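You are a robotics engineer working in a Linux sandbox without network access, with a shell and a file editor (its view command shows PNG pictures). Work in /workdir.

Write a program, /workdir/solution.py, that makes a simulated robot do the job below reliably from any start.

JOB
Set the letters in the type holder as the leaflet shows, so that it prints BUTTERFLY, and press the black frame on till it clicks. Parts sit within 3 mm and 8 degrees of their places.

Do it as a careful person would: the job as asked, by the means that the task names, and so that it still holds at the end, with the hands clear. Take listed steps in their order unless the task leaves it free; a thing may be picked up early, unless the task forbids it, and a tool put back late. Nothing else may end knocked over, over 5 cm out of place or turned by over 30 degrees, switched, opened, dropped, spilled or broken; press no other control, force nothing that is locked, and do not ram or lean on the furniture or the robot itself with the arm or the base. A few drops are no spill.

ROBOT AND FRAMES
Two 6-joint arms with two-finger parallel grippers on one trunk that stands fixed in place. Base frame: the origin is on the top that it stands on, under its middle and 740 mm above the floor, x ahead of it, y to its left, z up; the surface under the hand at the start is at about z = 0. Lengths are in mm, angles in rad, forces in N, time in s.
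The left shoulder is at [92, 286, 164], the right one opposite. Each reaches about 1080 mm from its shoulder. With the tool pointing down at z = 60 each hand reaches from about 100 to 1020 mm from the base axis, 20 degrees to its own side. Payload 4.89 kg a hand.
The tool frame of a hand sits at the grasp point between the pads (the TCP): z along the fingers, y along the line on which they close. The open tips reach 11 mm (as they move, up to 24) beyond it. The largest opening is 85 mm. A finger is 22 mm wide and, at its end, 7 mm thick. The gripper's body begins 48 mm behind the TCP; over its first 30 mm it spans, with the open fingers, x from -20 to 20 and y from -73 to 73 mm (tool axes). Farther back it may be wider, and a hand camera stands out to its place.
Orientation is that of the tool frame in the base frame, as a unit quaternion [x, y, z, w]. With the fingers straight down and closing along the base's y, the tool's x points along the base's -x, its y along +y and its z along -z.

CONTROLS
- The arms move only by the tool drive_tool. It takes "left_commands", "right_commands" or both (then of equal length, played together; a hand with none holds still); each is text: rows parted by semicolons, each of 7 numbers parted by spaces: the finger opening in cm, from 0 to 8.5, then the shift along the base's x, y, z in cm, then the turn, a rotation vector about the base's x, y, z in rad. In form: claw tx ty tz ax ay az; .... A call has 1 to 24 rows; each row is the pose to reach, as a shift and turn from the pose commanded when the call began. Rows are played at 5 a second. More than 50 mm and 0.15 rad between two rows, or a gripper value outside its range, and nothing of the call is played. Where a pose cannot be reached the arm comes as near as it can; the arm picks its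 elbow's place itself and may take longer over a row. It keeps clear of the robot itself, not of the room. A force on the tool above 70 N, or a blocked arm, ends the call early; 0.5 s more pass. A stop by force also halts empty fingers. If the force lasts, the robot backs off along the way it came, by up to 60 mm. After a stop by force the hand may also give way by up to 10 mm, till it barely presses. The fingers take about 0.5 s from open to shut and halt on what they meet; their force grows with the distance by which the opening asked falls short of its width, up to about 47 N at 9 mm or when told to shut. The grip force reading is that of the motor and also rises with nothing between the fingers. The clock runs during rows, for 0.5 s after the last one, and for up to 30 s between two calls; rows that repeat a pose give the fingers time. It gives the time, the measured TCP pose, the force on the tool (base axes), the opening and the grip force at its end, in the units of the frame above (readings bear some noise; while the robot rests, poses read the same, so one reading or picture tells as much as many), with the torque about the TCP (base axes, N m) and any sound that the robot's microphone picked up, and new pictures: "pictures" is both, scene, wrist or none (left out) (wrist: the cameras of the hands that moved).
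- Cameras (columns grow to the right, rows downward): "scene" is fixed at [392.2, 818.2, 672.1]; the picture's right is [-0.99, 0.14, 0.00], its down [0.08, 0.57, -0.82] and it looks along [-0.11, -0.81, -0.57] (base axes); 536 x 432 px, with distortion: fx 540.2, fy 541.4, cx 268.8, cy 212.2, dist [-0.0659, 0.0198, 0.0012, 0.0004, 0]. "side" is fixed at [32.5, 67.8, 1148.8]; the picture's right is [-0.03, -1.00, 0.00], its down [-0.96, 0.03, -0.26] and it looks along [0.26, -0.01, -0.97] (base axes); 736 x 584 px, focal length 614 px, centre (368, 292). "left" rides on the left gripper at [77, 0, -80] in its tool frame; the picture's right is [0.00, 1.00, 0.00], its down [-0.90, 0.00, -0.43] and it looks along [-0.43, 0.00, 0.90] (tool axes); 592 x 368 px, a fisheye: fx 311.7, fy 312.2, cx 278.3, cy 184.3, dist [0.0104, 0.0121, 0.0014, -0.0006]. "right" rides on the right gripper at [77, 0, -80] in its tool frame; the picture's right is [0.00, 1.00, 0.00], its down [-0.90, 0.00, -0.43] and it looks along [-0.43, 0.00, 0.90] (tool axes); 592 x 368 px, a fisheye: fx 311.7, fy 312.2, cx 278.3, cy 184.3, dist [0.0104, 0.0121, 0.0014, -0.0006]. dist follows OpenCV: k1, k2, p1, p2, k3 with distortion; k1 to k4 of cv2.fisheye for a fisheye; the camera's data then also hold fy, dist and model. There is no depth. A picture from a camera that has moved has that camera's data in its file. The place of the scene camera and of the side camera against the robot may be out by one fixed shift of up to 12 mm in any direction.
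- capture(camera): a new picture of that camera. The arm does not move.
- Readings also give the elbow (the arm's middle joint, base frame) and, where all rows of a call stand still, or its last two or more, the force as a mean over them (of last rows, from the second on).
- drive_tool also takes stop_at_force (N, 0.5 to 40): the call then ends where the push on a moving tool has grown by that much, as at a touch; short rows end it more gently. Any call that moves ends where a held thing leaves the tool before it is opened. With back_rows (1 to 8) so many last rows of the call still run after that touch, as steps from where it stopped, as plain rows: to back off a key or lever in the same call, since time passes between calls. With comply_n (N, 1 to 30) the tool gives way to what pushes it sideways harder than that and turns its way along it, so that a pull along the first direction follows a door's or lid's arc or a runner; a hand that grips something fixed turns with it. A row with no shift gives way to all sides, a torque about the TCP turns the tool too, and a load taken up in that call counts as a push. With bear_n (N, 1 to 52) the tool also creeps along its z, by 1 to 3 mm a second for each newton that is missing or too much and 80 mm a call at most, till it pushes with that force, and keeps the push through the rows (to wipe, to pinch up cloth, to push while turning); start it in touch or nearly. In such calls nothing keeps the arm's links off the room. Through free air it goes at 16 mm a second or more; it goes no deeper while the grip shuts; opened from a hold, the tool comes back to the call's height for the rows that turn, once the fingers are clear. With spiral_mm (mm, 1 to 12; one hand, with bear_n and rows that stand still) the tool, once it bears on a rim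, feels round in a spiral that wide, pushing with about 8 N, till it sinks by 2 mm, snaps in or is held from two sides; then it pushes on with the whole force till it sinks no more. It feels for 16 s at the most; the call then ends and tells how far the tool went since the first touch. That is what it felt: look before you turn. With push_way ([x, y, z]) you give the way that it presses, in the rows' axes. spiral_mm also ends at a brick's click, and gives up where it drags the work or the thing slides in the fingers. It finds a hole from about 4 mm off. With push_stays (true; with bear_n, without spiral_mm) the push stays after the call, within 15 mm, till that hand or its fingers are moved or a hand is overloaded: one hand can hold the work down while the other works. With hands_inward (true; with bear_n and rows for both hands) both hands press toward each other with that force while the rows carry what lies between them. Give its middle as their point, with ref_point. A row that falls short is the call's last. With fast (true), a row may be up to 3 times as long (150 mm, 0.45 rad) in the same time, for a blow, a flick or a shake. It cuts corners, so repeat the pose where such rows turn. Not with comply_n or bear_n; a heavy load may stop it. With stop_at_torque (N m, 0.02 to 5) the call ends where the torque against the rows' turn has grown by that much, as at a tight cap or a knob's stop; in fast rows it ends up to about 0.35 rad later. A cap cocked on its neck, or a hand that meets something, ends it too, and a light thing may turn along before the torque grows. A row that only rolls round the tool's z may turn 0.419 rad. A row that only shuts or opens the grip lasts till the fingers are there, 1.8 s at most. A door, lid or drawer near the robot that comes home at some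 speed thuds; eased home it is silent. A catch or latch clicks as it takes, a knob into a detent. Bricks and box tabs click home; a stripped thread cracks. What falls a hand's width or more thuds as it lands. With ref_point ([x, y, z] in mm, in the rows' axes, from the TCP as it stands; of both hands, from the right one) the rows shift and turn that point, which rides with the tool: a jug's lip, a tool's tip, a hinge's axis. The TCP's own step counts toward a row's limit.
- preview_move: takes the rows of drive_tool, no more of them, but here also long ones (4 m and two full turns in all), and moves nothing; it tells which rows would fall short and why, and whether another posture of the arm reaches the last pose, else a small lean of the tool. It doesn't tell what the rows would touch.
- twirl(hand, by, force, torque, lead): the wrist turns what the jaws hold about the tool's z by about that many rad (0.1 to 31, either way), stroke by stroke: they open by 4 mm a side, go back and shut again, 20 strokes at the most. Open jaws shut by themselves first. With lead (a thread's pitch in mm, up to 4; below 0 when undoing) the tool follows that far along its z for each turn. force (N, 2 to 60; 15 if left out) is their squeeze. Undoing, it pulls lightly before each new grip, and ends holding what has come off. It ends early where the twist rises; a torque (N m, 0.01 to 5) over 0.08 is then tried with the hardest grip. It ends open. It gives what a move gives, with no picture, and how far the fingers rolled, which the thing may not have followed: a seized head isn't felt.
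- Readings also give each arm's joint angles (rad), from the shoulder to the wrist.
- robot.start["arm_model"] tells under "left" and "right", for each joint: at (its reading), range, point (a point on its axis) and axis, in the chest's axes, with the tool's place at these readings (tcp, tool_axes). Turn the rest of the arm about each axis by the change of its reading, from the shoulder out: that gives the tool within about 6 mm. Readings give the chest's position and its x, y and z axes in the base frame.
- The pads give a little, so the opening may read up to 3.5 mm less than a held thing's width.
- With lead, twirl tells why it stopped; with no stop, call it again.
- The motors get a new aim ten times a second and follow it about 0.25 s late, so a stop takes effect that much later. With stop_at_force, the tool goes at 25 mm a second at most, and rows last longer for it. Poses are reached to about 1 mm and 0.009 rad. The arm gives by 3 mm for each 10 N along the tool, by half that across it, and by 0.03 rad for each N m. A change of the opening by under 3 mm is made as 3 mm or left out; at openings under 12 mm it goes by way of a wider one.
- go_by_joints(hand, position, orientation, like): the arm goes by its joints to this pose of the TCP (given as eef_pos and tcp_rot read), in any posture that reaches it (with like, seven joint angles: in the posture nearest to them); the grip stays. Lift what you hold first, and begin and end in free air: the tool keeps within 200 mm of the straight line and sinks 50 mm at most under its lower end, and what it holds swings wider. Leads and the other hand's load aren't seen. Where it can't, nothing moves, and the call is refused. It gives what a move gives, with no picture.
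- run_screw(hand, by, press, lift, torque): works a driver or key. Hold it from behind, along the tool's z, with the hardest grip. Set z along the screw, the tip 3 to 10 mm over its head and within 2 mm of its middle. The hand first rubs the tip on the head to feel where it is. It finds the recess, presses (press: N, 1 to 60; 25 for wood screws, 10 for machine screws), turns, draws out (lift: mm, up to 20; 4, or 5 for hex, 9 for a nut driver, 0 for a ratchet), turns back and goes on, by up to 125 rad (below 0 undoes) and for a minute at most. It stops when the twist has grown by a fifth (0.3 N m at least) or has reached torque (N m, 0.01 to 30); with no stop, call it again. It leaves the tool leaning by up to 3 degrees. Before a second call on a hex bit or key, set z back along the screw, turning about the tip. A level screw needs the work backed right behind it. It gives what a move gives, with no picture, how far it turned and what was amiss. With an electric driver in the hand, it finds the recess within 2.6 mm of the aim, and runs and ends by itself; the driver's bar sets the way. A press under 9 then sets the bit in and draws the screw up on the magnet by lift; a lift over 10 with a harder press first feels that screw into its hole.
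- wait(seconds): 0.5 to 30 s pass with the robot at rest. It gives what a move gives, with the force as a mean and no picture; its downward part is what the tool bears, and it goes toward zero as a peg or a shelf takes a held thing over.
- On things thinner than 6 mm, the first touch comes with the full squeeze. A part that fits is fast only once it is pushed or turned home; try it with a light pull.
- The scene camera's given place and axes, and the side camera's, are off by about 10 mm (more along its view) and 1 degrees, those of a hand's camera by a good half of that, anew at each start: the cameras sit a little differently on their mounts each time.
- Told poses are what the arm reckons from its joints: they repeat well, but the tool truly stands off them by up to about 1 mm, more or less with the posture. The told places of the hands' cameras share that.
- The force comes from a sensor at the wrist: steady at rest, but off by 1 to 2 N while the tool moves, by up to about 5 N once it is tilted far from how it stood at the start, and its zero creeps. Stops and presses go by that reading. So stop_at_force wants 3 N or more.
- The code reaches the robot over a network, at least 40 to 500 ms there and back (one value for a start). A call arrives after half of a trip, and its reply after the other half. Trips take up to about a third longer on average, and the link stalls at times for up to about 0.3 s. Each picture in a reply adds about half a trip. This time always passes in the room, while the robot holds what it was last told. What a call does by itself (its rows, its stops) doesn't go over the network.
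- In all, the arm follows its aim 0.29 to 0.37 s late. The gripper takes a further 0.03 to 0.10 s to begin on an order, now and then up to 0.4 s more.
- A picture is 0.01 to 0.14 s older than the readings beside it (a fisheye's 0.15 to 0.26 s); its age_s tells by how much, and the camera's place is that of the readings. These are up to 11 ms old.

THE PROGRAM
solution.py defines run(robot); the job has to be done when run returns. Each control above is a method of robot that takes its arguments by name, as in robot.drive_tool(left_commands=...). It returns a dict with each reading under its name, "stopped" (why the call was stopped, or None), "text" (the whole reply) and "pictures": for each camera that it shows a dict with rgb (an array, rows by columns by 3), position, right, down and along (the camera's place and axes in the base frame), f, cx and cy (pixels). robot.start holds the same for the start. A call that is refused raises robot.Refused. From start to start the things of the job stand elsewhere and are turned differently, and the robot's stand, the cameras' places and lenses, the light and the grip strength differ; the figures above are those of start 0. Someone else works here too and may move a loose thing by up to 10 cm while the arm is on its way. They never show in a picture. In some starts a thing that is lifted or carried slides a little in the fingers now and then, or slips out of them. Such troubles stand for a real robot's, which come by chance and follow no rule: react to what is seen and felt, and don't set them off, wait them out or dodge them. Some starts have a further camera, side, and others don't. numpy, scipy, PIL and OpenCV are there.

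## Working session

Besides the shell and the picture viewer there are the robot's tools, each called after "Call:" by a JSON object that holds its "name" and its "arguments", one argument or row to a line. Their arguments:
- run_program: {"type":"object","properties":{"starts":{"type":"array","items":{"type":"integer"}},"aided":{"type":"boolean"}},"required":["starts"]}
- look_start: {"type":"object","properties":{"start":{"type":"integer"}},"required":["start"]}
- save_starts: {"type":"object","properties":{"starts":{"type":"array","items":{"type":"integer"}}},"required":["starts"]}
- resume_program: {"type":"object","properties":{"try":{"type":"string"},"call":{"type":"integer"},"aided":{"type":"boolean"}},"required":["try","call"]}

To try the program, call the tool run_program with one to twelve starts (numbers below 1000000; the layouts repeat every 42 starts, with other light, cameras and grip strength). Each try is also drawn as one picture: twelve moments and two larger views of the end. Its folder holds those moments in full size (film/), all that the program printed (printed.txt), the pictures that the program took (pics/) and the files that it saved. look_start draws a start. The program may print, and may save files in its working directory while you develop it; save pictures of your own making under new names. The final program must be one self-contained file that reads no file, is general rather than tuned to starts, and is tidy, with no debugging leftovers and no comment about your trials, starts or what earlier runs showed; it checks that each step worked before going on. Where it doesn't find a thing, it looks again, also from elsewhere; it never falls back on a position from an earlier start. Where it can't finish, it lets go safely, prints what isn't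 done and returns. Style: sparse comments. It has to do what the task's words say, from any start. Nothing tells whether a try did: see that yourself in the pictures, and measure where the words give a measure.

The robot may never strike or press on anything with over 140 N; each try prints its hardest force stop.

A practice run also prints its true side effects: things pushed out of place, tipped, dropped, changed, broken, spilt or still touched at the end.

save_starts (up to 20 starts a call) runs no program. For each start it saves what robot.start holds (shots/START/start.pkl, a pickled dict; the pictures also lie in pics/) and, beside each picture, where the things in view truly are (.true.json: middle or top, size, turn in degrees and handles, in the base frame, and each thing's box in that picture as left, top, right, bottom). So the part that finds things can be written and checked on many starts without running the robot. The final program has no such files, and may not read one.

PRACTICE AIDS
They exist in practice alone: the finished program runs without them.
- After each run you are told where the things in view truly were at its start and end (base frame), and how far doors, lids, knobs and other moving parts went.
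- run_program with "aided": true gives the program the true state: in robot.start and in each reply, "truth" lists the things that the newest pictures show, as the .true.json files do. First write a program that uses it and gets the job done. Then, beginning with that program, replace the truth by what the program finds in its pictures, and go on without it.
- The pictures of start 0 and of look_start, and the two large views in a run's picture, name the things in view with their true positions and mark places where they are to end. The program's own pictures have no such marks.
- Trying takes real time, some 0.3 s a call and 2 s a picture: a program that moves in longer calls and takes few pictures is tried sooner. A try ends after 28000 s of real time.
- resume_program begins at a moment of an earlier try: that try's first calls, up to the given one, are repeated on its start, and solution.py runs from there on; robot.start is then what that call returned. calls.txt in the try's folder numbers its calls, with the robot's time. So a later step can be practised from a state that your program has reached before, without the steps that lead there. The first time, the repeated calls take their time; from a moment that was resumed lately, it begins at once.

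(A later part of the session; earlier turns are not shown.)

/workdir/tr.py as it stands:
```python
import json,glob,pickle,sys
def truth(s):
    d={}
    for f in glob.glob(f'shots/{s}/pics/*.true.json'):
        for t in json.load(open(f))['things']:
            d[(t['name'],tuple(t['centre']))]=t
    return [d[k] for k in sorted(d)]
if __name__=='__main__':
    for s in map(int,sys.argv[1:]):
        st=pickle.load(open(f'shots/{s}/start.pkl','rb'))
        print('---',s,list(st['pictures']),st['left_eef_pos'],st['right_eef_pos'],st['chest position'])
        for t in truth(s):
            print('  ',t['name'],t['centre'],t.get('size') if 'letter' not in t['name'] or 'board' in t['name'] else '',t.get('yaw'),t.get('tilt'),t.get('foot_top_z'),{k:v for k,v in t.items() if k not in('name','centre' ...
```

```bash
cd /workdir; cat > tr2.py <<'E'
from tr import *
import collections
tilts=collections.Counter()
for s in range(46):
    st=pickle.load(open(f'shots/{s}/start.pkl','rb'))
    T=truth(s)
    o=[]
    for t in T:
        n=t['name']
        if n.endswith('stamp'):
            tilts[(t['tilt'],tuple(t['foot_top_z']))]+=1
            o.append(f"{n[7]}({t['centre'][0]:.0f},{t['centre'][1]:.0f}{'' if t['tilt']==0 else ' T%d'%t['tilt']})")
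    oth={t['name'][:8]:(t['centre'][0],t['centre'][1],t.get('yaw'),t.get('tilt')) for t in T if not t['name'].endswith('stamp')}
    print(s,'side' in st['pictures'],' '.join(o)); print('     ',' '.join(f"{k}:{v[0]:.0f},{v[1]:.0f},{v[2]}" for k,v in oth.items()))
for k in sorted(tilts): print(k,tilts[k])
E
python3 tr2.py
```

```text
0 True a(357,228) b(331,268) e(323,144) f(174,-232) l(119,35) r(209,61 T90) t(207,110 T90) t(325,-237) u(222,-466) v(361,-273) y(498,44)
      clamp fr:458,-330,-88.0 floral f:387,430,None stamp le:629,-109,-90.0 type boa:378,-333,-88.0 type hol:317,-97,-90.0
1 True a(307,378) b(308,444 T23) e(363,277) f(143,-82 T99) l(206,301) p(307,238) r(199,206) t(84,221) t(270,-115) u(93,-207) y(331,323)
      clamp fr:392,-220,-92.0 floral f:337,580,None letter b:307,308,-90.0 stamp le:568,95,-89.0 type hol:267,53,-90.0
2 True b(410,291) e(359,385) f(214,-126) l(254,124) p(360,198) r(160,170) t(227,409 T90) t(398,-236) u(82,-280) v(362,-201) y(469,253)
      clamp fr:458,-258,-88.0 floral f:387,530,None letter b:356,268,-87.0 stamp le:624,6,-90.0 type hol:317,3,-90.0
3 True a(378,230) b(374,46) e(480,11 T90) f(243,-306) l(148,26) p(364,90) r(246,92) t(256,20 T90) t(476,-225 T90) u(188,-373) v(351,-306) y(345,127)
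      clamp fr:444,-368,-91.0 letter b:371,160,-96.0 stamp le:630,-107,-91.0 type boa:364,-367,-91.0
4 True a(316,337) b(434,280) e(254,390) f(215,-195) l(138,183 T90) p(306,197) r(154,223 T90) t(235,316) t(288,-264) u(148,-242) v(315,-208) y(336,124)
      clamp fr:411,-267,-89.0 floral f:337,530,None stamp le:578,7,-90.0 type hol:267,3,-90.0
5 True a(351,345) b(470,390) e(412,183) f(194,-219) l(237,130) r(108,155) t(211,220 T90) t(363,-371) u(286,-239) v(363,-214) y(451,129)
      clamp fr:453,-281,-94.0 floral f:386,530,None letter b:359,275,-84.0 stamp le:627,3,-90.0 type hol:317,3,-90.0
6 True a(307,278) b(345,269) e(244,104) f(205,-260) l(102,128) p(307,138) r(238,258) t(199,255) t(281,-385) u(162,-354) v(292,-242) y(433,100)
      clamp fr:387,-302,-90.0 floral f:337,480,None letter b:307,208,-90.0 stamp le:576,-68,-89.0
7 True b(228,353) e(347,214) f(79,-113) l(174,334) p(270,222) r(94,283 T99) t(182,265) t(369,-133) u(56,-225) v(227,-170) y(437,297 T99)
      clamp fr:323,-228,-89.0 floral f:287,580,None letter b:269,292,-88.0 stamp le:522,8,-89.0 type hol:217,53,-90.0
8 True a(305,280) b(449,127) e(372,151) f(226,-230) l(230,313) p(320,141) r(182,315) t(116,105) t(339,-377) u(233,-393) y(309,318)
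      clamp fr:397,-318,-91.0 floral f:337,480,None letter b:312,210,-84.0 stamp le:581,-61,-91.0 type hol:267,-47,-90.0
9 True a(353,246) b(298,233) e(481,252) f(161,-304) l(208,92 T90) p(354,106) r(162,64) t(282,276) t(507,-416 T90) u(269,-463) v(342,-311) y(501,104)
      clamp fr:435,-373,-92.0 floral f:387,430,None letter b:354,176,-90.0 type boa:355,-371,-92.0
10 True a(376,351) b(423,392) e(391,314) f(205,-205 T90) l(94,198) p(357,213) r(144,142) t(218,358 T90) t(504,-134 T90) u(276,-320) v(342,-169) y(339,138 T90)
      clamp fr:441,-222,-86.0 floral f:387,530,None stamp le:629,-2,-89.0 type hol:317,3,-90.0
11 True a(308,288) b(359,241) e(386,176) f(241,-190) l(228,281) r(200,353 T90) t(204,201) t(325,-183) u(143,-344) v(292,-242) y(456,263 T23)
      clamp fr:387,-302,-90.0 floral f:336,480,None letter b:314,219,-85.0 stamp le:574,-46,-88.0 type hol:267,-47,-90.0
12 True b(481,132) e(352,323 T99) f(264,-264) l(103,110) p(357,88) r(167,65) t(272,270) t(298,-231) u(251,-364) v(342,-318) y(450,96)
      clamp fr:428,-390,-98.0 floral f:387,430,None letter b:357,158,-90.0 stamp le:610,-190,-90.0 type hol:317,-97,-90.0
13 True a(379,317) b(458,142) e(462,374 T19) f(213,-192 T24) l(265,348) p(362,178) r(259,282) t(248,217) t(345,-374) u(249,-280) v(346,-206) y(496,270)
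      clamp fr:448,-253,-83.0 floral f:387,530,None stamp le:627,3,-90.0 type hol:317,3,-90.0
14 True a(333,283) b(376,316) e(423,165) f(178,-168) l(91,115) p(329,143) r(235,283) t(146,89) t(445,-364) u(186,-348) y(432,321)
      clamp fr:372,-307,-96.0 floral f:337,480,None letter b:331,213,-92.0 stamp le:577,-47,-90.0 type hol:267,-47,-90.0
15 True a(367,269) b(317,253) e(393,98) f(255,-176) l(242,169) r(279,89) t(292,318) t(350,-335) u(283,-388) v(350,-228) y(351,187)
      clamp fr:441,-294,-94.0 floral f:386,480,None stamp le:633,49,-89.0 type boa:361,-289,-94.0 type hol:317,-47,-90.0
16 True a(357,228) b(394,78) e(462,111) f(282,-292) l(244,53) p(357,88) r(290,214) t(189,27) t(398,-453) u(276,-362) y(436,254)
      clamp fr:442,-363,-84.0 floral f:387,430,None letter b:357,158,-90.0 stamp le:627,-148,-89.0 type hol:317,-97,-90.0
17 True a(371,209) b(390,28) e(327,214) f(265,-234) l(268,246) p(371,69) r(273,142) t(179,84) t(358,-198 T99) u(179,-345) v(355,-291) y(354,305 T99)
      clamp fr:450,-351,-90.0 floral f:387,430,None letter b:371,139,-90.0 stamp le:627,-97,-90.0
18 True b(346,444) e(511,273 T90) f(192,-106) l(259,388) p(357,238) r(173,217) t(242,442) t(324,-159) u(158,-235) v(356,-137) y(425,348)
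      clamp fr:455,-191,-86.0 floral f:387,580,None stamp le:630,67,-90.0 type boa:375,-196,-86.0 type hol:317,53,-90.0
19 True a(364,235) b(422,111) e(511,303 T90) f(209,-299 T90) l(284,233) p(367,95) r(254,166) t(204,106) t(333,-443) u(212,-337 T17) v(344,-317) y(514,78 T90)
      clamp fr:439,-377,-90.0 floral f:387,430,None letter b:366,165,-89.0 stamp le:627,-97,-90.0
20 True a(353,226) b(395,219) e(309,138) f(193,-296) l(237,201) p(339,87) r(145,39) t(268,131) t(375,-223) u(254,-455) v(365,-297) y(446,53)
      clamp fr:460,-357,-90.0 floral f:387,430,None letter b:346,157,-95.0 stamp le:627,-97,-90.0
21 True a(365,252) b(513,46 T90) e(441,287) f(149,-304) l(247,181) p(369,112) r(177,76) t(250,225) t(385,-351) u(144,-351) v(338,-310) y(476,274)
      clamp fr:437,-363,-86.0 floral f:387,430,None letter b:367,182,-88.0 stamp le:627,-97,-90.0
22 True a(358,218) b(446,81) e(318,96) f(216,-297) l(243,130) r(289,177) t(169,86) t(453,-220 T99) u(268,-448) v(359,-304) y(446,294 T90)
      clamp fr:457,-359,-87.0 floral f:387,430,None stamp le:627,-97,-90.0 type boa:377,-363,-87.0 type hol:317,-97,-90.0
23 True b(317,328) e(284,112 T90) f(140,-217) l(61,229) p(277,186) r(112,138) t(158,253) t(250,-348) u(123,-272 T90) v(253,-212) y(395,225)
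      clamp fr:350,-269,-88.0 floral f:287,530,None letter b:274,256,-88.0 stamp le:527,3,-90.0 type hol:217,3,-90.0
24 True a(357,228) b(425,254) e(501,60) f(116,-277) l(284,152) p(357,88) r(286,21 T22) t(236,225) t(328,-209 T90) u(279,-434) y(472,239)
      clamp fr:453,-362,-88.0 floral f:387,430,None letter b:357,158,-90.0 stamp le:630,-107,-89.0 type hol:317,-97,-90.0
25 True b(449,115) e(302,32) f(197,-228) l(178,38 T90) p(347,94) r(236,228) t(255,186) t(422,-220) u(228,-476) v(324,-316) y(478,179)
      clamp fr:417,-379,-92.0 floral f:387,430,None stamp le:634,-39,-90.0 type boa:337,-376,-92.0 type hol:317,-97,-90.0
26 True b(444,98) e(482,159) f(285,-237) l(258,261) p(359,85) r(140,68) t(287,44) t(307,-365) u(179,-447) v(344,-295) y(529,268 T99)
      clamp fr:434,-362,-95.0 floral f:387,430,None stamp le:625,-30,-89.0 type boa:355,-356,-95.0 type hol:317,-97,-90.0
27 True a(357,228) b(383,291) e(478,139) f(233,-301) l(214,139) r(234,178) t(89,121) t(327,-199 T90) u(215,-335) v(322,-299) y(375,52)
      clamp fr:403,-377,-101.0 floral f:387,430,None letter b:357,158,-90.0 stamp le:622,-31,-89.0 type hol:317,-97,-90.0
28 True a(365,324) b(473,201) e(475,400 T90) f(156,-158) l(276,293) r(242,251) t(242,330) t(301,-176) u(237,-338) v(341,-209) y(322,113 T90)
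      clamp fr:433,-272,-92.0 floral f:387,530,None letter b:360,254,-94.0 stamp le:613,57,-89.0 type hol:317,3,-90.0
29 True a(376,312) b(450,184) e(383,127) f(215,-157) l(145,136) p(374,172) r(264,160) t(269,217) t(331,-362) u(295,-318) v(342,-192) y(486,124)
      clamp fr:437,-252,-90.0 letter b:375,242,-91.0 stamp le:627,3,-90.0 type hol:317,3,-90.0
30 True a(376,334) b(454,201) e(428,418 T90) f(170,-185) l(262,386) p(356,196) r(224,167) t(256,338) t(362,-333) u(287,-370) y(411,234)
      clamp fr:437,-252,-90.0 floral f:387,530,None letter b:366,265,-99.0 stamp le:632,27,-90.0 type hol:317,3,-90.0
31 True b(390,80) e(413,147) f(161,-280 T90) l(224,165) r(211,120) t(219,380 T99) t(282,-302) u(18,-278) v(314,-261) y(365,232)
      clamp fr:402,-332,-96.0 floral f:337,480,None stamp le:577,-47,-90.0 type boa:322,-323,-96.0 type hol:267,-47,-90.0
32 True a(307,328) b(257,398) e(410,183) f(173,-191) l(224,364) p(307,188) r(240,153) t(202,316) t(451,-243) u(84,-308) v(287,-182) y(313,249)
      clamp fr:383,-239,-88.0 letter b:307,258,-90.0 stamp le:551,9,-90.0 type hol:267,3,-90.0
33 True a(358,349) b(347,305) e(471,181) f(71,-154) l(242,321) r(287,386) t(179,222 T99) t(368,-143) u(138,-304) v(363,-187) y(343,170)
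      clamp fr:451,-258,-96.0 floral f:387,530,None stamp le:632,16,-91.0 type boa:372,-249,-96.0 type hol:317,3,-90.0
34 True a(291,296) b(248,208) e(344,233) f(180,-235) l(166,149) p(312,158) r(224,299) t(219,160) t(440,-301 T20) u(171,-390) y(390,306)
      clamp fr:367,-319,-103.0 floral f:337,480,None stamp le:571,-106,-92.0 type hol:267,-47,-90.0
35 True a(296,223) b(313,-8 T99) e(372,207) f(152,-220 T90) l(198,230) p(301,83) r(88,89) t(203,100) t(433,-234) u(219,-396) y(456,157 T90)
      clamp fr:373,-338,-83.0 floral f:337,430,None letter b:299,153,-88.0 stamp le:574,-54,-92.0 type hol:267,-97,-90.0
36 True a(377,226) b(325,55) e(498,156) f(237,-234) l(268,315 T90) p(375,86) r(275,149) t(174,17) t(305,-410) u(216,-354) v(334,-292) y(428,45)
      clamp fr:423,-361,-96.0 floral f:387,430,None letter b:376,156,-91.0 stamp le:631,-120,-90.0
37 True a(307,278) b(435,135) e(371,127) f(172,-190 T90) l(187,326) r(236,104) t(110,113) t(447,-319) u(182,-290) v(297,-267) y(250,177)
      clamp fr:375,-349,-104.0 floral f:337,480,None letter b:307,208,-90.0 stamp le:573,-47,-92.0 type hol:267,-47,-90.0
38 True a(298,284) b(407,159) e(421,-39) f(220,-174) l(178,176) p(298,144) r(110,164) t(189,334) t(375,-174) u(75,-274) v(296,-270) y(337,159)
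      clamp fr:389,-332,-91.0 floral f:337,480,None stamp le:558,-56,-90.0 type hol:267,-47,-90.0
39 True a(343,219) b(341,155) e(340,113) f(243,-274) l(238,247) p(360,80) r(280,124) t(290,34) t(543,-361) u(223,-357) v(334,-307) y(415,14 T90)
      clamp fr:427,-370,-92.0 floral f:387,430,None letter b:352,149,-83.0 stamp le:611,-46,-91.0
40 True a(307,278) b(463,221 T90) e(402,102) f(117,-213) l(148,92 T90) r(183,213) t(238,158) t(283,-356) u(37,-309) v(300,-257) y(378,236)
      clamp fr:398,-314,-88.0 floral f:336,480,None letter b:307,208,-90.0 stamp le:570,-28,-89.0 type hol:267,-47,-90.0
41 True a(357,228) b(335,270) e(395,181) f(268,-256) l(233,165) p(357,88) r(291,237) t(149,57) t(358,-408) u(216,-382) y(468,172)
      clamp fr:418,-364,-94.0 floral f:387,430,None letter b:357,158,-90.0 stamp le:618,-45,-93.0 type hol:317,-97,-90.0
42 True a(357,228) b(331,268) e(323,144) f(174,-232) l(119,35) p(357,88) r(209,61 T90) t(207,110 T90) t(325,-237) u(222,-466) v(361,-273) y(498,44)
      clamp fr:458,-330,-88.0 floral f:387,430,None letter b:357,158,-90.0 stamp le:629,-109,-90.0
43 True b(308,444 T23) e(363,277) f(143,-82 T99) l(206,301) p(307,238) r(199,206) t(84,221) t(270,-115) u(93,-207) v(300,-156) y(331,323)
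      clamp fr:392,-220,-92.0 floral f:337,580,None journal :539,989,-90.0 stamp le:568,95,-89.0 type hol:267,53,-90.0
44 True a(352,337) b(410,291) e(359,385) f(214,-126) l(254,124) p(360,198) r(160,170) t(227,409 T90) t(398,-236) u(82,-280) v(362,-201) y(469,253)
      clamp fr:458,-258,-88.0 floral f:387,530,None stamp le:624,6,-90.0 type hol:317,3,-90.0
45 True a(378,230) b(374,46) e(480,11 T90) f(243,-306) l(148,26) p(364,90) r(246,92) t(256,20 T90) t(476,-225 T90) u(188,-373) y(345,127)
      clamp fr:444,-368,-91.0 letter b:371,160,-96.0 stamp le:630,-107,-91.0 type boa:364,-367,-91.0 type hol:317,-97,-90.0
(0, (0.0, 31.0)) 102
(0, (8.0, 39.0)) 356
(17, (0.0, 37.0)) 1
(19, (0.0, 38.0)) 1
(20, (0.0, 37.0)) 1
(22, (0.0, 37.0)) 1
(23, (0.0, 37.0)) 3
(24, (0.0, 37.0)) 1
(90, (0.0, 14.0)) 44
(99, (-3.0, 25.0)) 12
```

```bash
cd /workdir; mkdir -p v; cat > mont.py <<'E'
import cv2,numpy as np,sys
def mont(ims,cols,path,scale=1):
    h=max(i.shape[0] for i in ims); w=max(i.shape[1] for i in ims)
    rows=(len(ims)+cols-1)//cols
    M=np.zeros((rows*h,cols*w,3),np.uint8)
    for k,i in enumerate(ims):
        if i.ndim==2: i=np.dstack([i]*3)
        M[k//cols*h:k//cols*h+i.shape[0],k%cols*w:k%cols*w+i.shape[1]]=i
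    if scale!=1: M=cv2.resize(M,None,fx=scale,fy=scale,interpolation=cv2.INTER_AREA if scale<1 else cv2.INTER_CUBIC)
    cv2.imwrite(path,M)
E
python3 -c "
from mont import *
mont([cv2.imread(f'shots/{s}/pics/000_side.png') for s in range(2,14)],4,'v/side.png',0.65)
mont([cv2.imread(f'shots/{s}/pics/000_scene.png') for s in range(1,13)],4,'v/scene.png',0.85)
im=cv2.imread('shots/0/pics/000_right.png'); cv2.imwrite('v/leaf.png',cv2.resize(im[90:360,110:550][::-1,::-1],None,fx=3.5,fy=3.5,interpolation=cv2.INTER_CUBIC))
"
```

```text
(no output)
```

View /workdir/v/side.png

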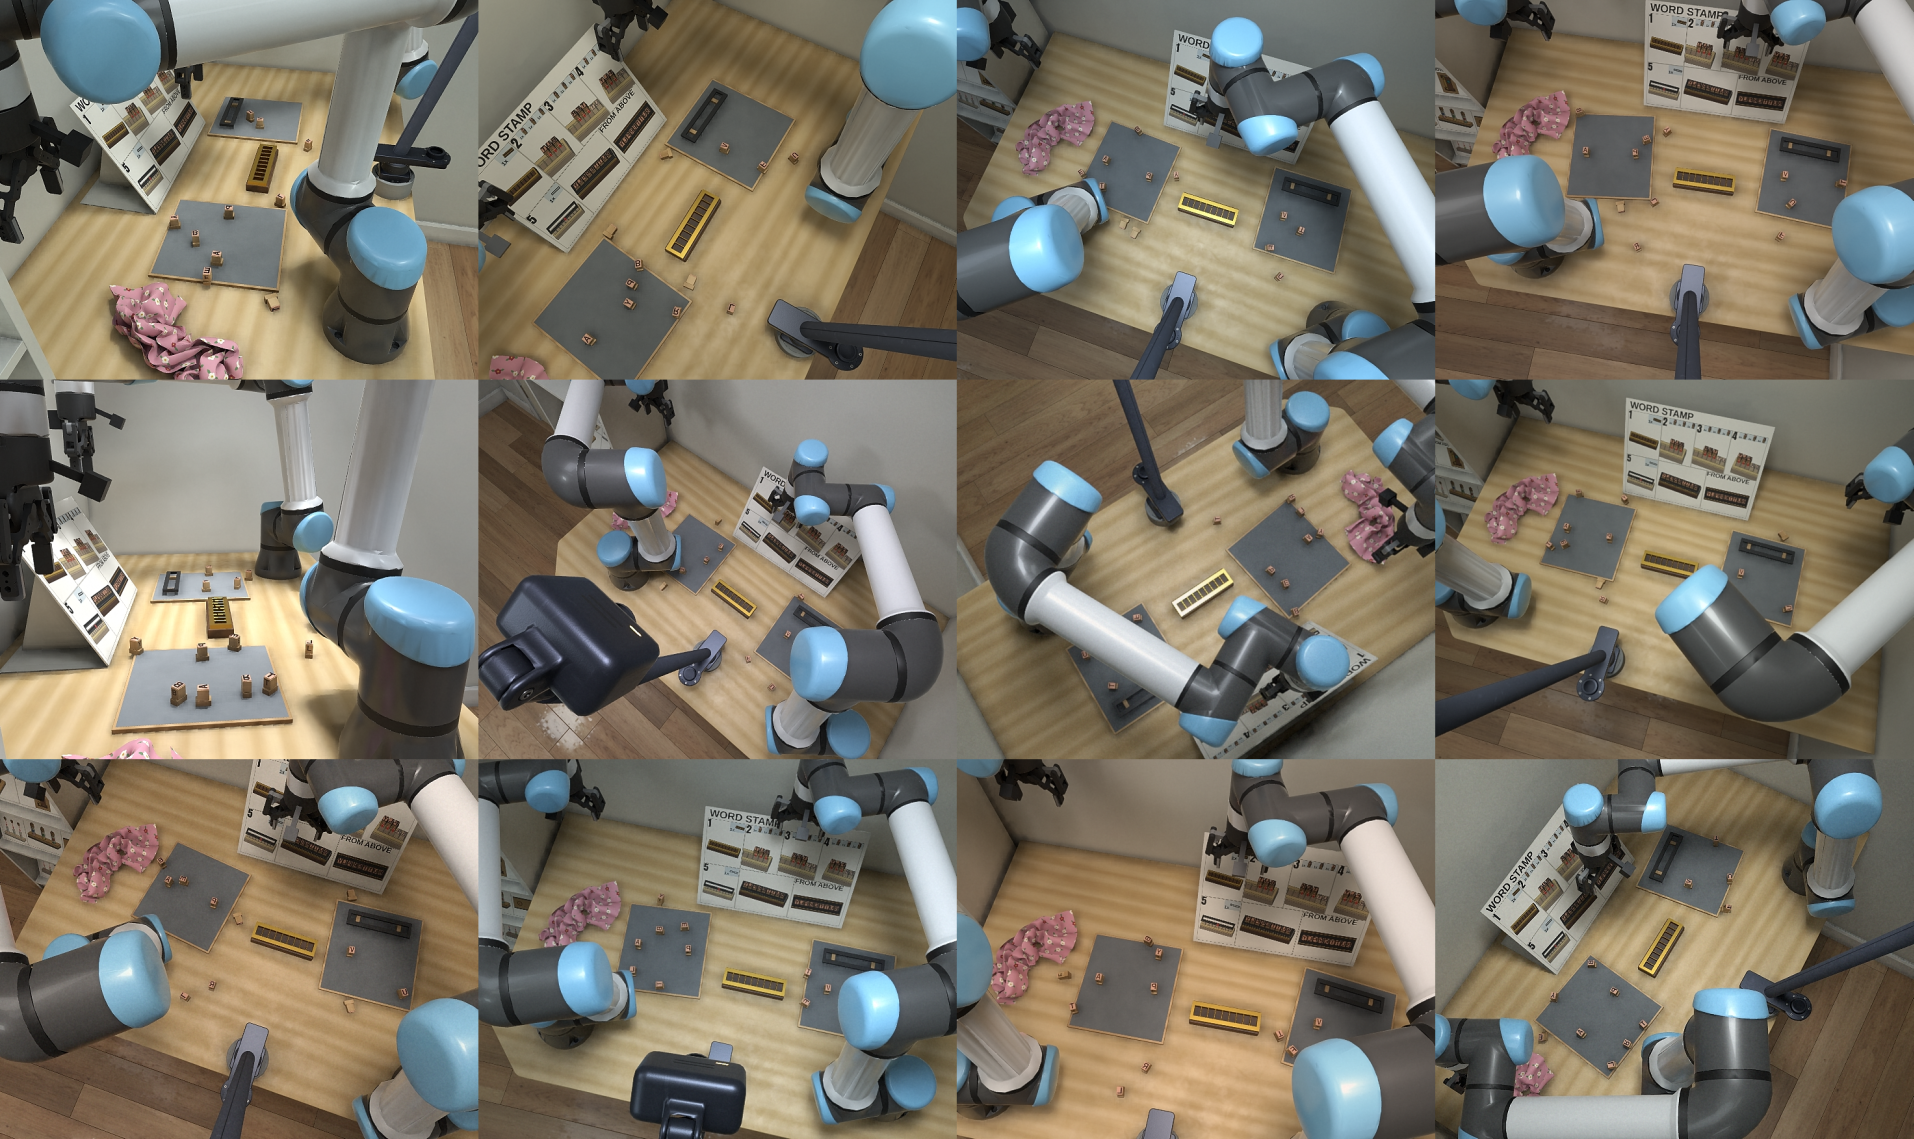

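View /workdir/v/scene.png

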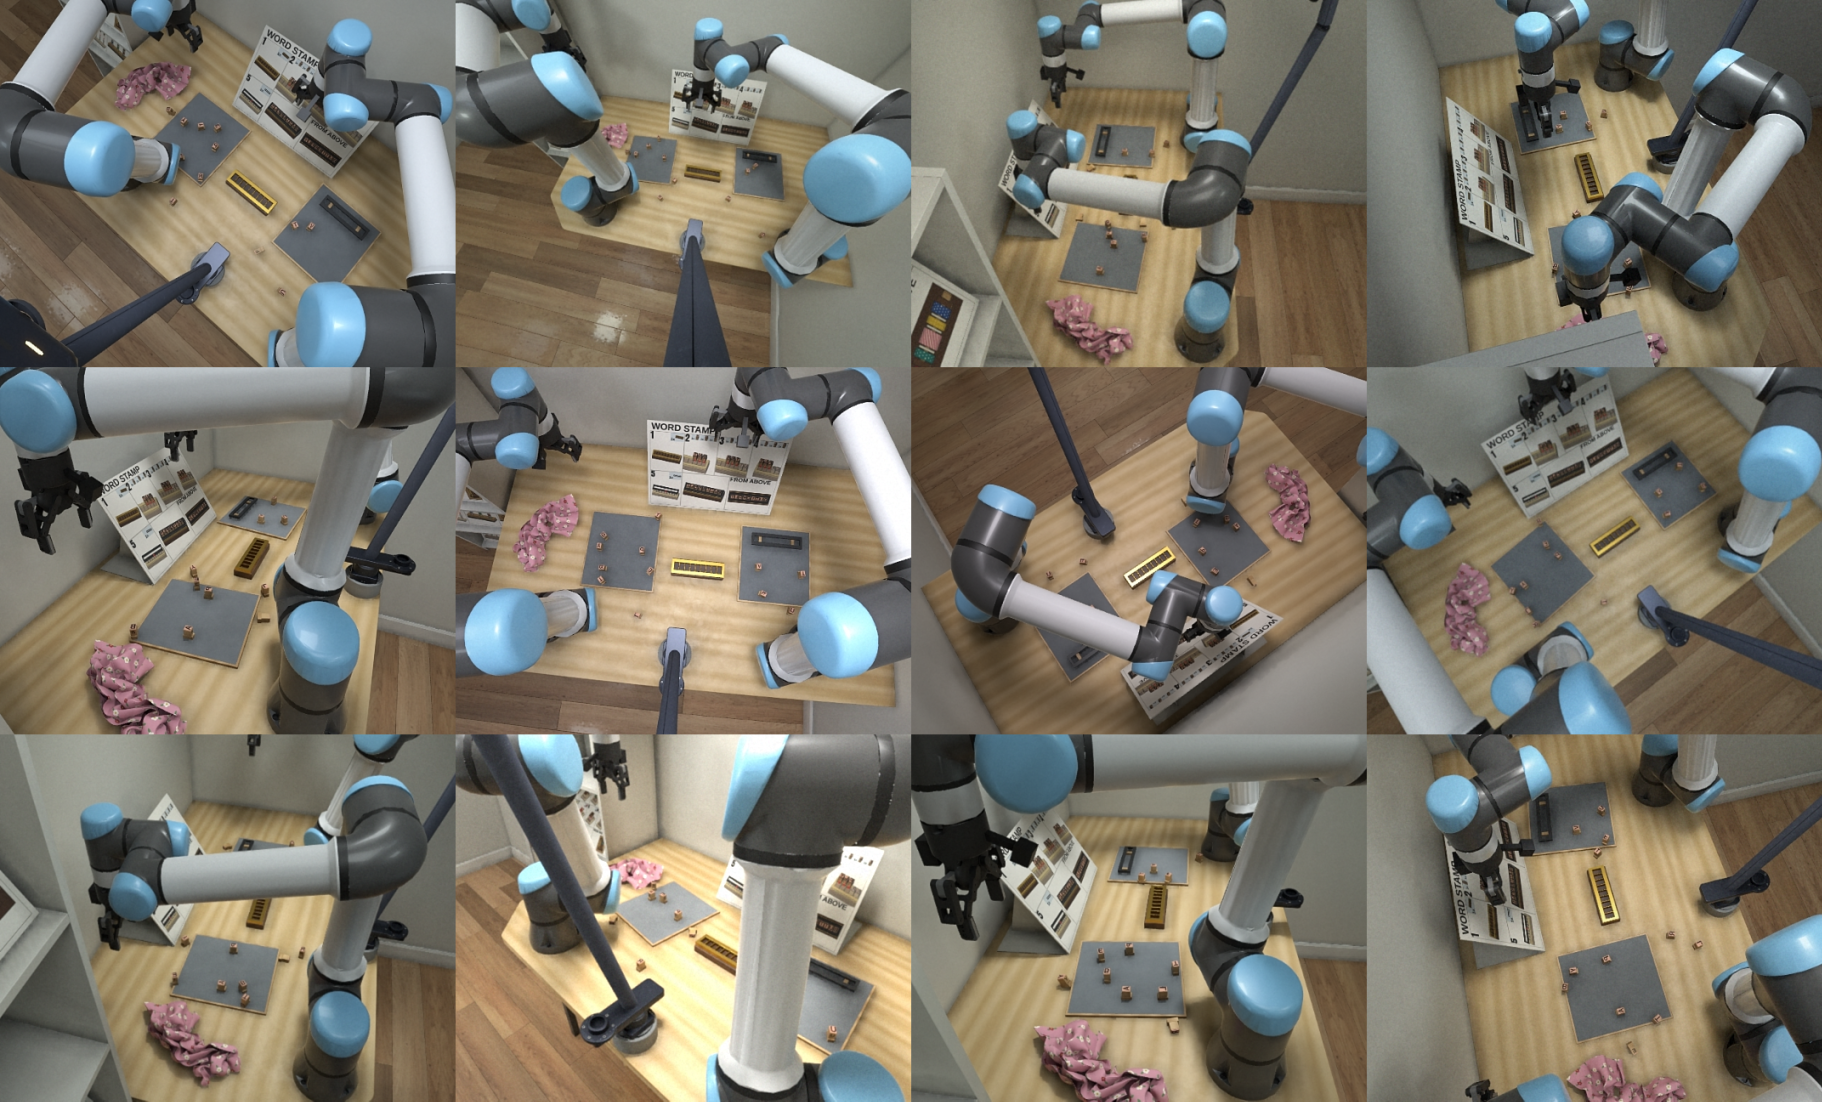

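View /workdir/v/leaf.png

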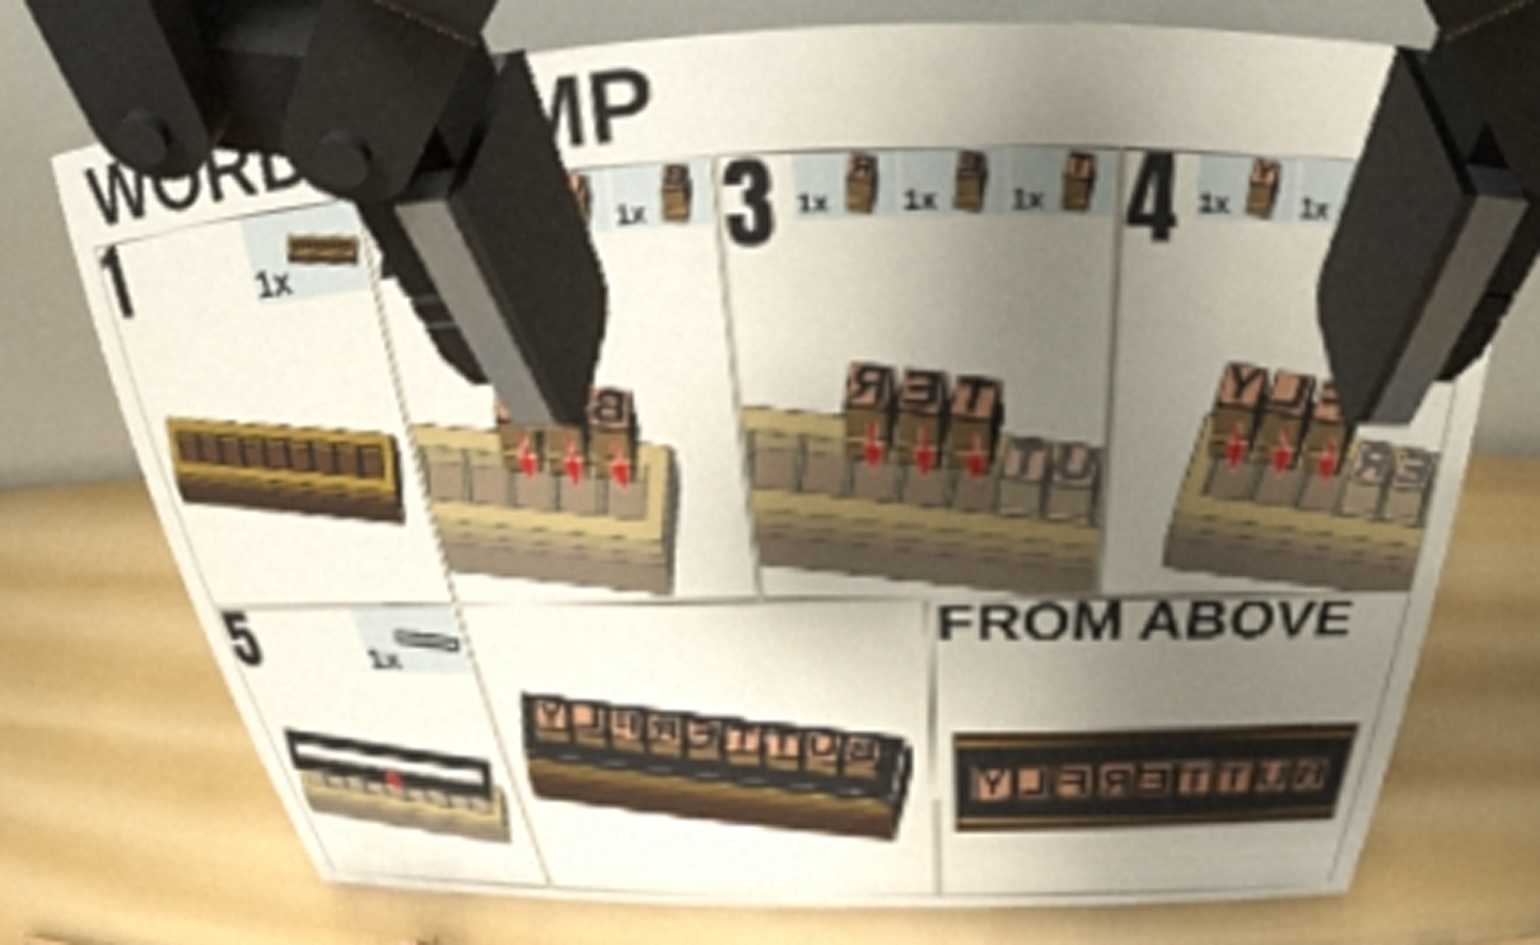

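```bash
cd /workdir; cat > solution.py <<'E'
import numpy as np, json
from scipy.spatial.transform import Rotation as Rot

DOWN = np.diag([-1., 1., -1.])
def Rz(a): return Rot.from_rotvec([0,0,a]).as_matrix()
def Ry(a): return Rot.from_rotvec([0,a,0]).as_matrix()

class Arm:
    def __init__(s, robot, side):
        s.r, s.side = robot, side
        s.upd(robot.start)
    def upd(s, rep):
        s.rep = rep
        s.p = np.array(rep[s.side+'_eef_pos'], float)
        s.R = Rot.from_quat(rep[s.side+'_tcp_rot']).as_matrix()
    def move(s, p, R, gap=85, pictures=None):
        while True:
            d = np.array(p, float)-s.p
            w = Rot.from_matrix(R@s.R.T).as_rotvec()
            n = int(max(1, np.ceil(np.linalg.norm(d)/40), np.ceil(np.linalg.norm(w)/0.13)))
            m = min(n, 22)
            rows = [[gap/10, *(d*k/n/10), *(w*k/n)] for k in range(1, m+1)]
            if m == n: rows += [rows[-1]]*2
            kw = {s.side+'_commands': ';'.join(' '.join('%.4f' % v for v in r) for r in rows)}
            if pictures and m == n: kw['pictures'] = pictures
            s.upd(s.r.drive_tool(**kw))
            if m == n or s.rep['stopped']: break
        print(s.side, np.round(p,1), s.p, s.rep['stopped'], s.rep[s.side+'_joint angles'])
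        return s.rep
    def look(s, tgt, dist, R):
        cam = np.array([77,0,-80.]); al = np.array([-0.43,0,0.903])
        p = np.array(tgt)-R@(cam+al*dist)
        return s.move(p, R, pictures='wrist')

def run(robot):
    L, Rr = Arm(robot,'left'), Arm(robot,'right')
    Rr.move([400,-150,330], DOWN)
    # leaflet
    Rl = Ry(-0.45)@DOWN
    for y in (-20,-200):
        Rr.look([640,y,170], 230, Rl)
        Rr.look([590,y,80], 200, Ry(-0.2)@DOWN)
    Rr.move([400,-150,250], DOWN)
    V = Ry(0.445)@DOWN
    print(Rr.rep['text'])
    Rr.look([317,-97,32], 170, V)
    Rr.look([317,-97,32], 150, DOWN)
    Rr.look([317,-97,32], 150, Ry(-0.5)@DOWN)
    Rr.look([317,-150,32], 150, Rz(1.57)@DOWN)
    Rr.move([400,-330,150], DOWN)
    Rr.look([458,-330,25], 160, V)
    Rr.look([458,-330,25], 150, DOWN)
    Rr.look([458,-330,25], 150, Ry(-0.6)@DOWN)
    Rr.look([440,-380,25], 150, Rz(1.2)@Ry(-0.4)@DOWN)
    Rr.look([340,-255,35], 140, DOWN)
    Rr.look([340,-255,35], 140, Ry(-0.6)@DOWN)
    Rr.move([350,-330,200], DOWN)
    L.move([400,250,300], DOWN)
    L.look([340,240,35], 140, DOWN)
    L.look([340,120,35], 140, DOWN)
    L.look([208,85,14], 150, V)
    L.look([208,85,14], 130, DOWN)
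    L.look([208,85,14], 130, Rz(-1.57)@DOWN)
    L.look([208,85,14], 130, Rz(-1.57)@Ry(-0.5)@DOWN)
    print(L.rep['text'])
    print(L.rep.keys())
E
```

```text
(no output)
```

Call:
{"name": "run_program", "arguments": {
  "starts": [0],
  "aided": true
}}

```text
start 0: the program ran to its end; ended at 63 s after 25 calls; force stops 0; side effects: none; picture: runs/005_start0/film.png
truly, at the start (base frame, mm): letter b stamp middle [331.0, 268.0, 23.0], turned -110.0 degrees; letter u stamp middle [222.0, -466.0, 15.0], turned -95.0 degrees; letter t stamp middle [207.0, 110.0, 7.0], turned -178.0 degrees; letter t stamp middle [325.0, -237.0, 23.0], turned -92.0 degrees; letter e stamp middle [323.0, 144.0, 23.0], turned -92.0 degrees; letter r stamp middle [209.0, 61.0, 7.0], turned 6.0 degrees; letter f stamp middle [174.0, -232.0, 15.0], turned -49.0 degrees; letter l stamp middle [119.0, 35.0, 15.0], turned -146.0 degrees; letter y stamp middle [498.0, 44.0, 15.0], turned -158.0 degrees; clamp frame middle [458.0, -330.0, 21.0], turned -88.0 degrees; stamp leaflet middle [629.0, -109.0, 133.0], turned -90.0 degrees; letter v stamp middle [361.0, -273.0, 23.0], turned -83.0 degrees; floral fabric middle [387.0, 430.0, 24.0], its own corners [[320.0, 520.0, 5.0], [261.0, 424.0, 0.0], [400.0, 341.0, 26.0], [510.0, 343.0, 1.0]], 23% lying open; type holder middle [317.0, -97.0, 16.0], turned -90.0 degrees; type board middle [378.0, -333.0, 9.0], turned -88.0 degrees; letter a stamp middle [357.0, 228.0, 23.0], turned -90.0 degrees
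truly, at the end (base frame, mm): letter b stamp middle [331.0, 268.0, 23.0], turned -110.0 degrees; letter u stamp middle [222.0, -466.0, 15.0], turned -95.0 degrees; letter t stamp middle [207.0, 110.0, 7.0], turned -178.0 degrees; letter t stamp middle [325.0, -237.0, 23.0], turned -92.0 degrees; letter e stamp middle [323.0, 144.0, 23.0], turned -92.0 degrees; letter r stamp middle [209.0, 61.0, 7.0], turned 6.0 degrees; letter f stamp middle [174.0, -232.0, 15.0], turned -49.0 degrees; letter l stamp middle [119.0, 35.0, 15.0], turned -146.0 degrees; letter y stamp middle [498.0, 44.0, 15.0], turned -158.0 degrees; clamp frame middle [458.0, -330.0, 21.0], turned -88.0 degrees; letter p stamp middle [357.0, 88.0, 23.0], turned -83.0 degrees; letter board middle [357.0, 158.0, 4.0], turned -90.0 degrees; letter v stamp middle [361.0, -273.0, 23.0], turned -83.0 degrees; type board middle [378.0, -333.0, 9.0], turned -88.0 degrees; letter a stamp middle [357.0, 228.0, 23.0], turned -90.0 degrees; type holder middle [317.0, -97.0, 16.0], turned -90.0 degrees
2]
right [ 437.  -330.    77.8] [ 437.5 -330.3   77.4] None [-0.192, -0.017, 0.0, 2.777, 3.334, 1.463, -0.157]
right [ 436.3 -389.4   80.9] [ 437.6 -330.3   77.4] None [-0.192, -0.017, 0.0, 2.777, 3.332, 1.463, -0.157]
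right [ 356.8 -255.    81.4] [ 357.2 -255.5   81.2] None [0.099, -0.199, 0.0, 2.485, 2.288, 1.571, 0.096]
right [ 327.7 -255.    82.8] [ 336.8 -255.3   82.6] None [0.161, -0.333, 0.0, 2.782, 2.859, 1.635, 0.15]
right [ 350 -330  200] [ 349.6 -329.   199.5] None [-0.15, -0.511, 0.0, 2.321, 1.81, 1.574, -0.15]
left [400 250 300] [399.8 250.1 300.3] None [0.101, -0.325, 0.0, 1.957, 1.632, 1.569, 0.099]
left [356.8 240.   81.4] [356.8 240.2  81.2] None [0.148, -0.176, 0.0, 2.47, 2.297, 1.571, 0.147]
left [356.8 120.   81.4] [356.7 120.   81.5] None [0.469, 0.028, 0.0, 2.288, 2.316, 1.573, 0.476]
left [243.2  85.   58.7] [243.7  85.2  59. ] None [0.553, 0.108, 0.0, 2.227, 1.948, 1.344, 0.503]
left [229.1  85.   51.4] [229.1  84.7  51.5] None [0.737, -0.017, 0.0, 2.445, 2.431, 1.569, 0.738]
left [208.   63.9  51.4] [208.   63.6  50.3] None [0.822, 0.012, 0.0, 2.419, 2.435, 1.571, -0.747]
left [208.   84.4  56.9] [207.6  84.5  57.3] None [0.456, -0.168, 0.0, 2.768, 2.836, 1.134, -1.066]
clock: 62.3
left_eef_pos: [207.6, 84.5, 57.3]
left_tcp_rot: [0.686, 0.685, -0.17, 0.174]
left_force: [1.0, -1.6, 0.6]
left_mean force: [1.04, -1.27, 1.15]
left_torque: [0.22, 0.12, -0.06]
left_finger_gap: 85.1
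left_grip_force: 0.0
left_joint angles: [0.456, -0.168, 0.0, 2.768, 2.836, 1.134, -1.066]
left_elbow: [-6.0, 445.1, 583.0]
right_eef_pos: [349.7, -329.0, 199.5]
right_tcp_rot: [0.0, 1.0, -0.002, 0.0]
right_force: [-0.2, 0.4, -0.9]
right_mean force: [-0.26, 0.52, -0.97]
right_torque: [-0.03, -0.05, -0.01]
right_finger_gap: 85.1
right_grip_force: 0.1
right_joint angles: [-0.15, -0.51, 0.0, 2.321, 1.812, 1.574, -0.15]
right_elbow: [-143.9, -382.0, 534.9]
left joints allow a turn about the tool's z of: [1.92, -4.014]
chest position: [0.1, -0.0, 164.1]
chest axes: [[1.0, 0.0, 0.0], [0.0, 1.0, 0.0], [0.0, 0.0, 1.0]]
dict_keys(['stopped', 'text', 'clock', 'left_eef_pos', 'left_tcp_rot', 'left_force', 'left_mean force', 'left_torque', 'left_finger_gap', 'left_grip_force', 'left_joint angles', 'left_elbow', 'right_eef_pos', 'right_tcp_rot', 'right_force', 'right_mean force', 'right_torque', 'right_finger_gap', 'right_grip_force', 'right_joint angles', 'right_elbow', "left joints allow a turn about the tool's z of", 'chest position', 'chest axes', 'truth', 'pictures'])
```

```bash
cd /workdir; ls runs/005_start0 runs/005_start0/pics; cat runs/005_start0/printed.txt | head -50; cat runs/005_start0/calls.txt | cut -c1-200 | head; python3 -c "
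from mont import *
import glob
f=sorted(glob.glob('runs/005_start0/pics/*.png'))
f=[x for x in f if '000_' not in x]
print(f)
mont([cv2.imread(x)[::-1,::-1] for x in f[:4]],2,'v/a.png',1.6)
mont([cv2.imread(x)[::-1,::-1] for x in f[4:8]],2,'v/b.png',1.6)
mont([cv2.imread(x)[::-1,::-1] for x in f[8:14]],2,'v/c.png',1.5)
mont([cv2.imread(x)[::-1,::-1] for x in f[14:20]],2,'v/d.png',1.5)
"
```

```text
runs/005_start0:
calls.txt
film
film.png
pics
printed.txt
solution.py

runs/005_start0/pics:
000_left.json
000_left.png
000_right.json
000_right.png
000_scene.json
000_scene.png
000_side.json
000_side.png
002_right.json
002_right.png
003_right.json
003_right.png
005_right.json
005_right.png
006_right.json
006_right.png
009_right.json
009_right.png
010_right.json
010_right.png
011_right.json
011_right.png
013_right.json
013_right.png
016_right.json
016_right.png
017_right.json
017_right.png
018_right.json
018_right.png
020_right.json
020_right.png
021_right.json
021_right.png
022_right.json
022_right.png
026_left.json
026_left.png
028_left.json
028_left.png
029_left.json
029_left.png
030_left.json
030_left.png
032_left.json
032_left.png
033_left.json
033_left.png
right [ 400 -150  330] [ 400.  -150.4  330.4] None [0.356, -0.187, 0.0, 1.782, 1.593, 1.571, 0.358]
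right [564.7 -20.  275.5] [564.9 -19.3 274.6] None [0.548, 0.206, 0.0, 1.689, 2.281, 1.799, 0.506]
right [561.2 -20.  176.8] [561.2 -20.6 177.6] None [0.497, 0.326, 0.0, 1.695, 2.201, 1.663, 0.487]
right [ 564.7 -200.   275.5] [ 564.1 -199.9  275.2] None [0.208, -0.051, 0.0, 1.979, 2.37, 1.663, 0.192]
right [ 561.2 -200.   176.8] [ 561.3 -199.6  176.7] None [0.183, 0.108, 0.0, 1.977, 2.285, 1.606, 0.175]
right [ 400 -150  250] [ 400.7 -150.4  249.9] None [0.356, -0.161, 0.0, 1.967, 1.805, 1.571, 0.356]
clock: 14.0
left_eef_pos: [573.6, 403.7, 344.3]
left_tcp_rot: [0.001, 1.0, -0.001, -0.001]
left_force: [0.0, 0.3, -0.5]
left_mean force: [0.03, 0.06, -0.12]
left_torque: [-0.04, 0.0, 0.0]
left_finger_gap: 85.1
left_grip_force: 0.0
left_joint angles: [-0.234, 0.01, 0.0, 1.567, 1.576, 1.569, -0.236]
left_elbow: [66.1, 413.9, 588.9]
right_eef_pos: [400.7, -150.4, 249.9]
right_tcp_rot: [0.001, 1.0, 0.0, -0.001]
right_force: [-0.5, 0.1, -1.3]
right_mean force: [-1.26, -0.04, -0.83]
right_torque: [-0.02, -0.09, -0.03]
right_finger_gap: 85.1
right_grip_force: 0.1
right_joint angles: [0.356, -0.161, 0.0, 1.967, 1.805, 1.571, 0.356]
right_elbow: [-6.0, -437.1, 584.0]
right joints allow a turn about the tool's z of: [2.618, -3.316]
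chest position: [0.1, -0.0, 164.1]
chest axes: [[1.0, 0.0, 0.0], [0.0, 1.0, 0.0], [0.0, 0.0, 1.0]]
right [352.2 -97.   96.7] [351.6 -96.6  96.8] None [0.421, 0.192, 0.0, 1.993, 1.777, 1.396, 0.384]
right [329.5 -97.   87.5] [329.3 -97.3  87.7] None [0.55, 0.01, 0.0, 2.283, 2.293, 1.567, 0.55]
right [301.4 -97.   86.7] [301.7 -96.9  86.5] None [0.806, 0.019, 0.0, 2.532, 2.915, 1.927, 0.74]
right [ 317.  -137.5   87.5] [ 316.6 -137.2   87.6] None [0.475, -0.087, 0.0, 2.372, 2.279, 1.571, -1.093]
right [ 400 -330  150] [ 400.7 -330.4  149.9] None [-0.134, -0.295, 0.0, 2.34, 2.047, 1.569, -0.134]
right [ 493.2 -330.    79.7] [ 493.  -330.1   79. ] None [-0.08, 0.288, 0.0, 1.913, 1.759, 1.613, -0.072]
right [ 470.5 -330.    80.5] [ 470.1 -329.3   81.5] None [-0.11, 0.021, 0.0, 2.295, 2.318, 1.567, -0.112]
right [ 437.  -330.    77.8] [ 437.5 -330.3   77.4] None [-0.192, -0.017, 0.0, 2.777, 3.334, 1.463, -0.157]
right [ 436.3 -389.4   80.9] [ 437.6 -330.3   77.4] None [-0.192, -0.017, 0.0, 2.777, 3.332, 1.463, -0.157]
right [ 356.8 -255.    81.4] [ 357.2 -255.5   81.2] None [0.099, -0.199, 0.0, 2.485, 2.288, 1.571, 0.096]
right [ 327.7 -255.    82.8] [ 336.8 -255.3   82.6] None [0.161, -0.333, 0.0, 2.782, 2.859, 1.635, 0.15]
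right [ 350 -330  200] [ 349.6 -329.   199.5] None [-0.15, -0.511, 0.0, 2.321, 1.81, 1.574, -0.15]
left [400 250 300] [399.8 250.1 300.3] None [0.101, -0.325, 0.0, 1.957, 1.632, 1.569, 0.099]
left [356.8 240.   81.4] [356.8 240.2  81.2] None [0.148, -0.176, 0.0, 2.47, 2.297, 1.571, 0.147]
left [356.8 120.   81.4] [356.7 120.   81.5] None [0.469, 0.028, 0.0, 2.288, 2.316, 1.573, 0.476]
left [243.2  85.   58.7] [243.7  85.2  59. ] None [0.553, 0.108, 0.0, 2.227, 1.948, 1.344, 0.503]
left [229.1  85.   51.4] [229.1  84.7  51.5] None [0.737, -0.017, 0.0, 2.445, 2.431, 1.569, 0.738]
left [208.   63.9  51.4] [208.   63.6  50.3] None [0.822, 0.012, 0.0, 2.419, 2.435, 1.571, -0.747]
left [208.   84.4  56.9] [207.6  84.5  57.3] None [0.456, -0.168, 0.0, 2.768, 2.836, 1.134, -1.066]
clock: 62.3
left_eef_pos: [207.6, 84.5, 57.3]
left_tcp_rot: [0.686, 0.685, -0.17, 0.174]
1 2.1 s drive_tool
2 4.6 s drive_tool
3 6.7 s drive_tool
4 9.4 s drive_tool
5 11.5 s drive_tool
6 14.0 s drive_tool
7 16.3 s drive_tool
8 18.6 s drive_tool
9 20.9 s drive_tool
10 25.0 s drive_tool
['runs/005_start0/pics/002_right.png', 'runs/005_start0/pics/003_right.png', 'runs/005_start0/pics/005_right.png', 'runs/005_start0/pics/006_right.png', 'runs/005_start0/pics/009_right.png', 'runs/005_start0/pics/010_right.png', 'runs/005_start0/pics/011_right.png', 'runs/005_start0/pics/013_right.png', 'runs/005_start0/pics/016_right.png', 'runs/005_start0/pics/017_right.png', 'runs/005_start0/pics/018_right.png', 'runs/005_start0/pics/020_right.png', 'runs/005_start0/pics/021_right.png', 'runs/005_start0/pics/022_right.png', 'runs/005_start0/pics/026_left.png', 'runs/005_start0/pics/028_left.png', 'runs/005_start0/pics/029_left.png', 'runs/005_start0/pics/030_left.png', 'runs/005_start0/pics/032_left.png', 'runs/005_start0/pics/033_left.png']
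```

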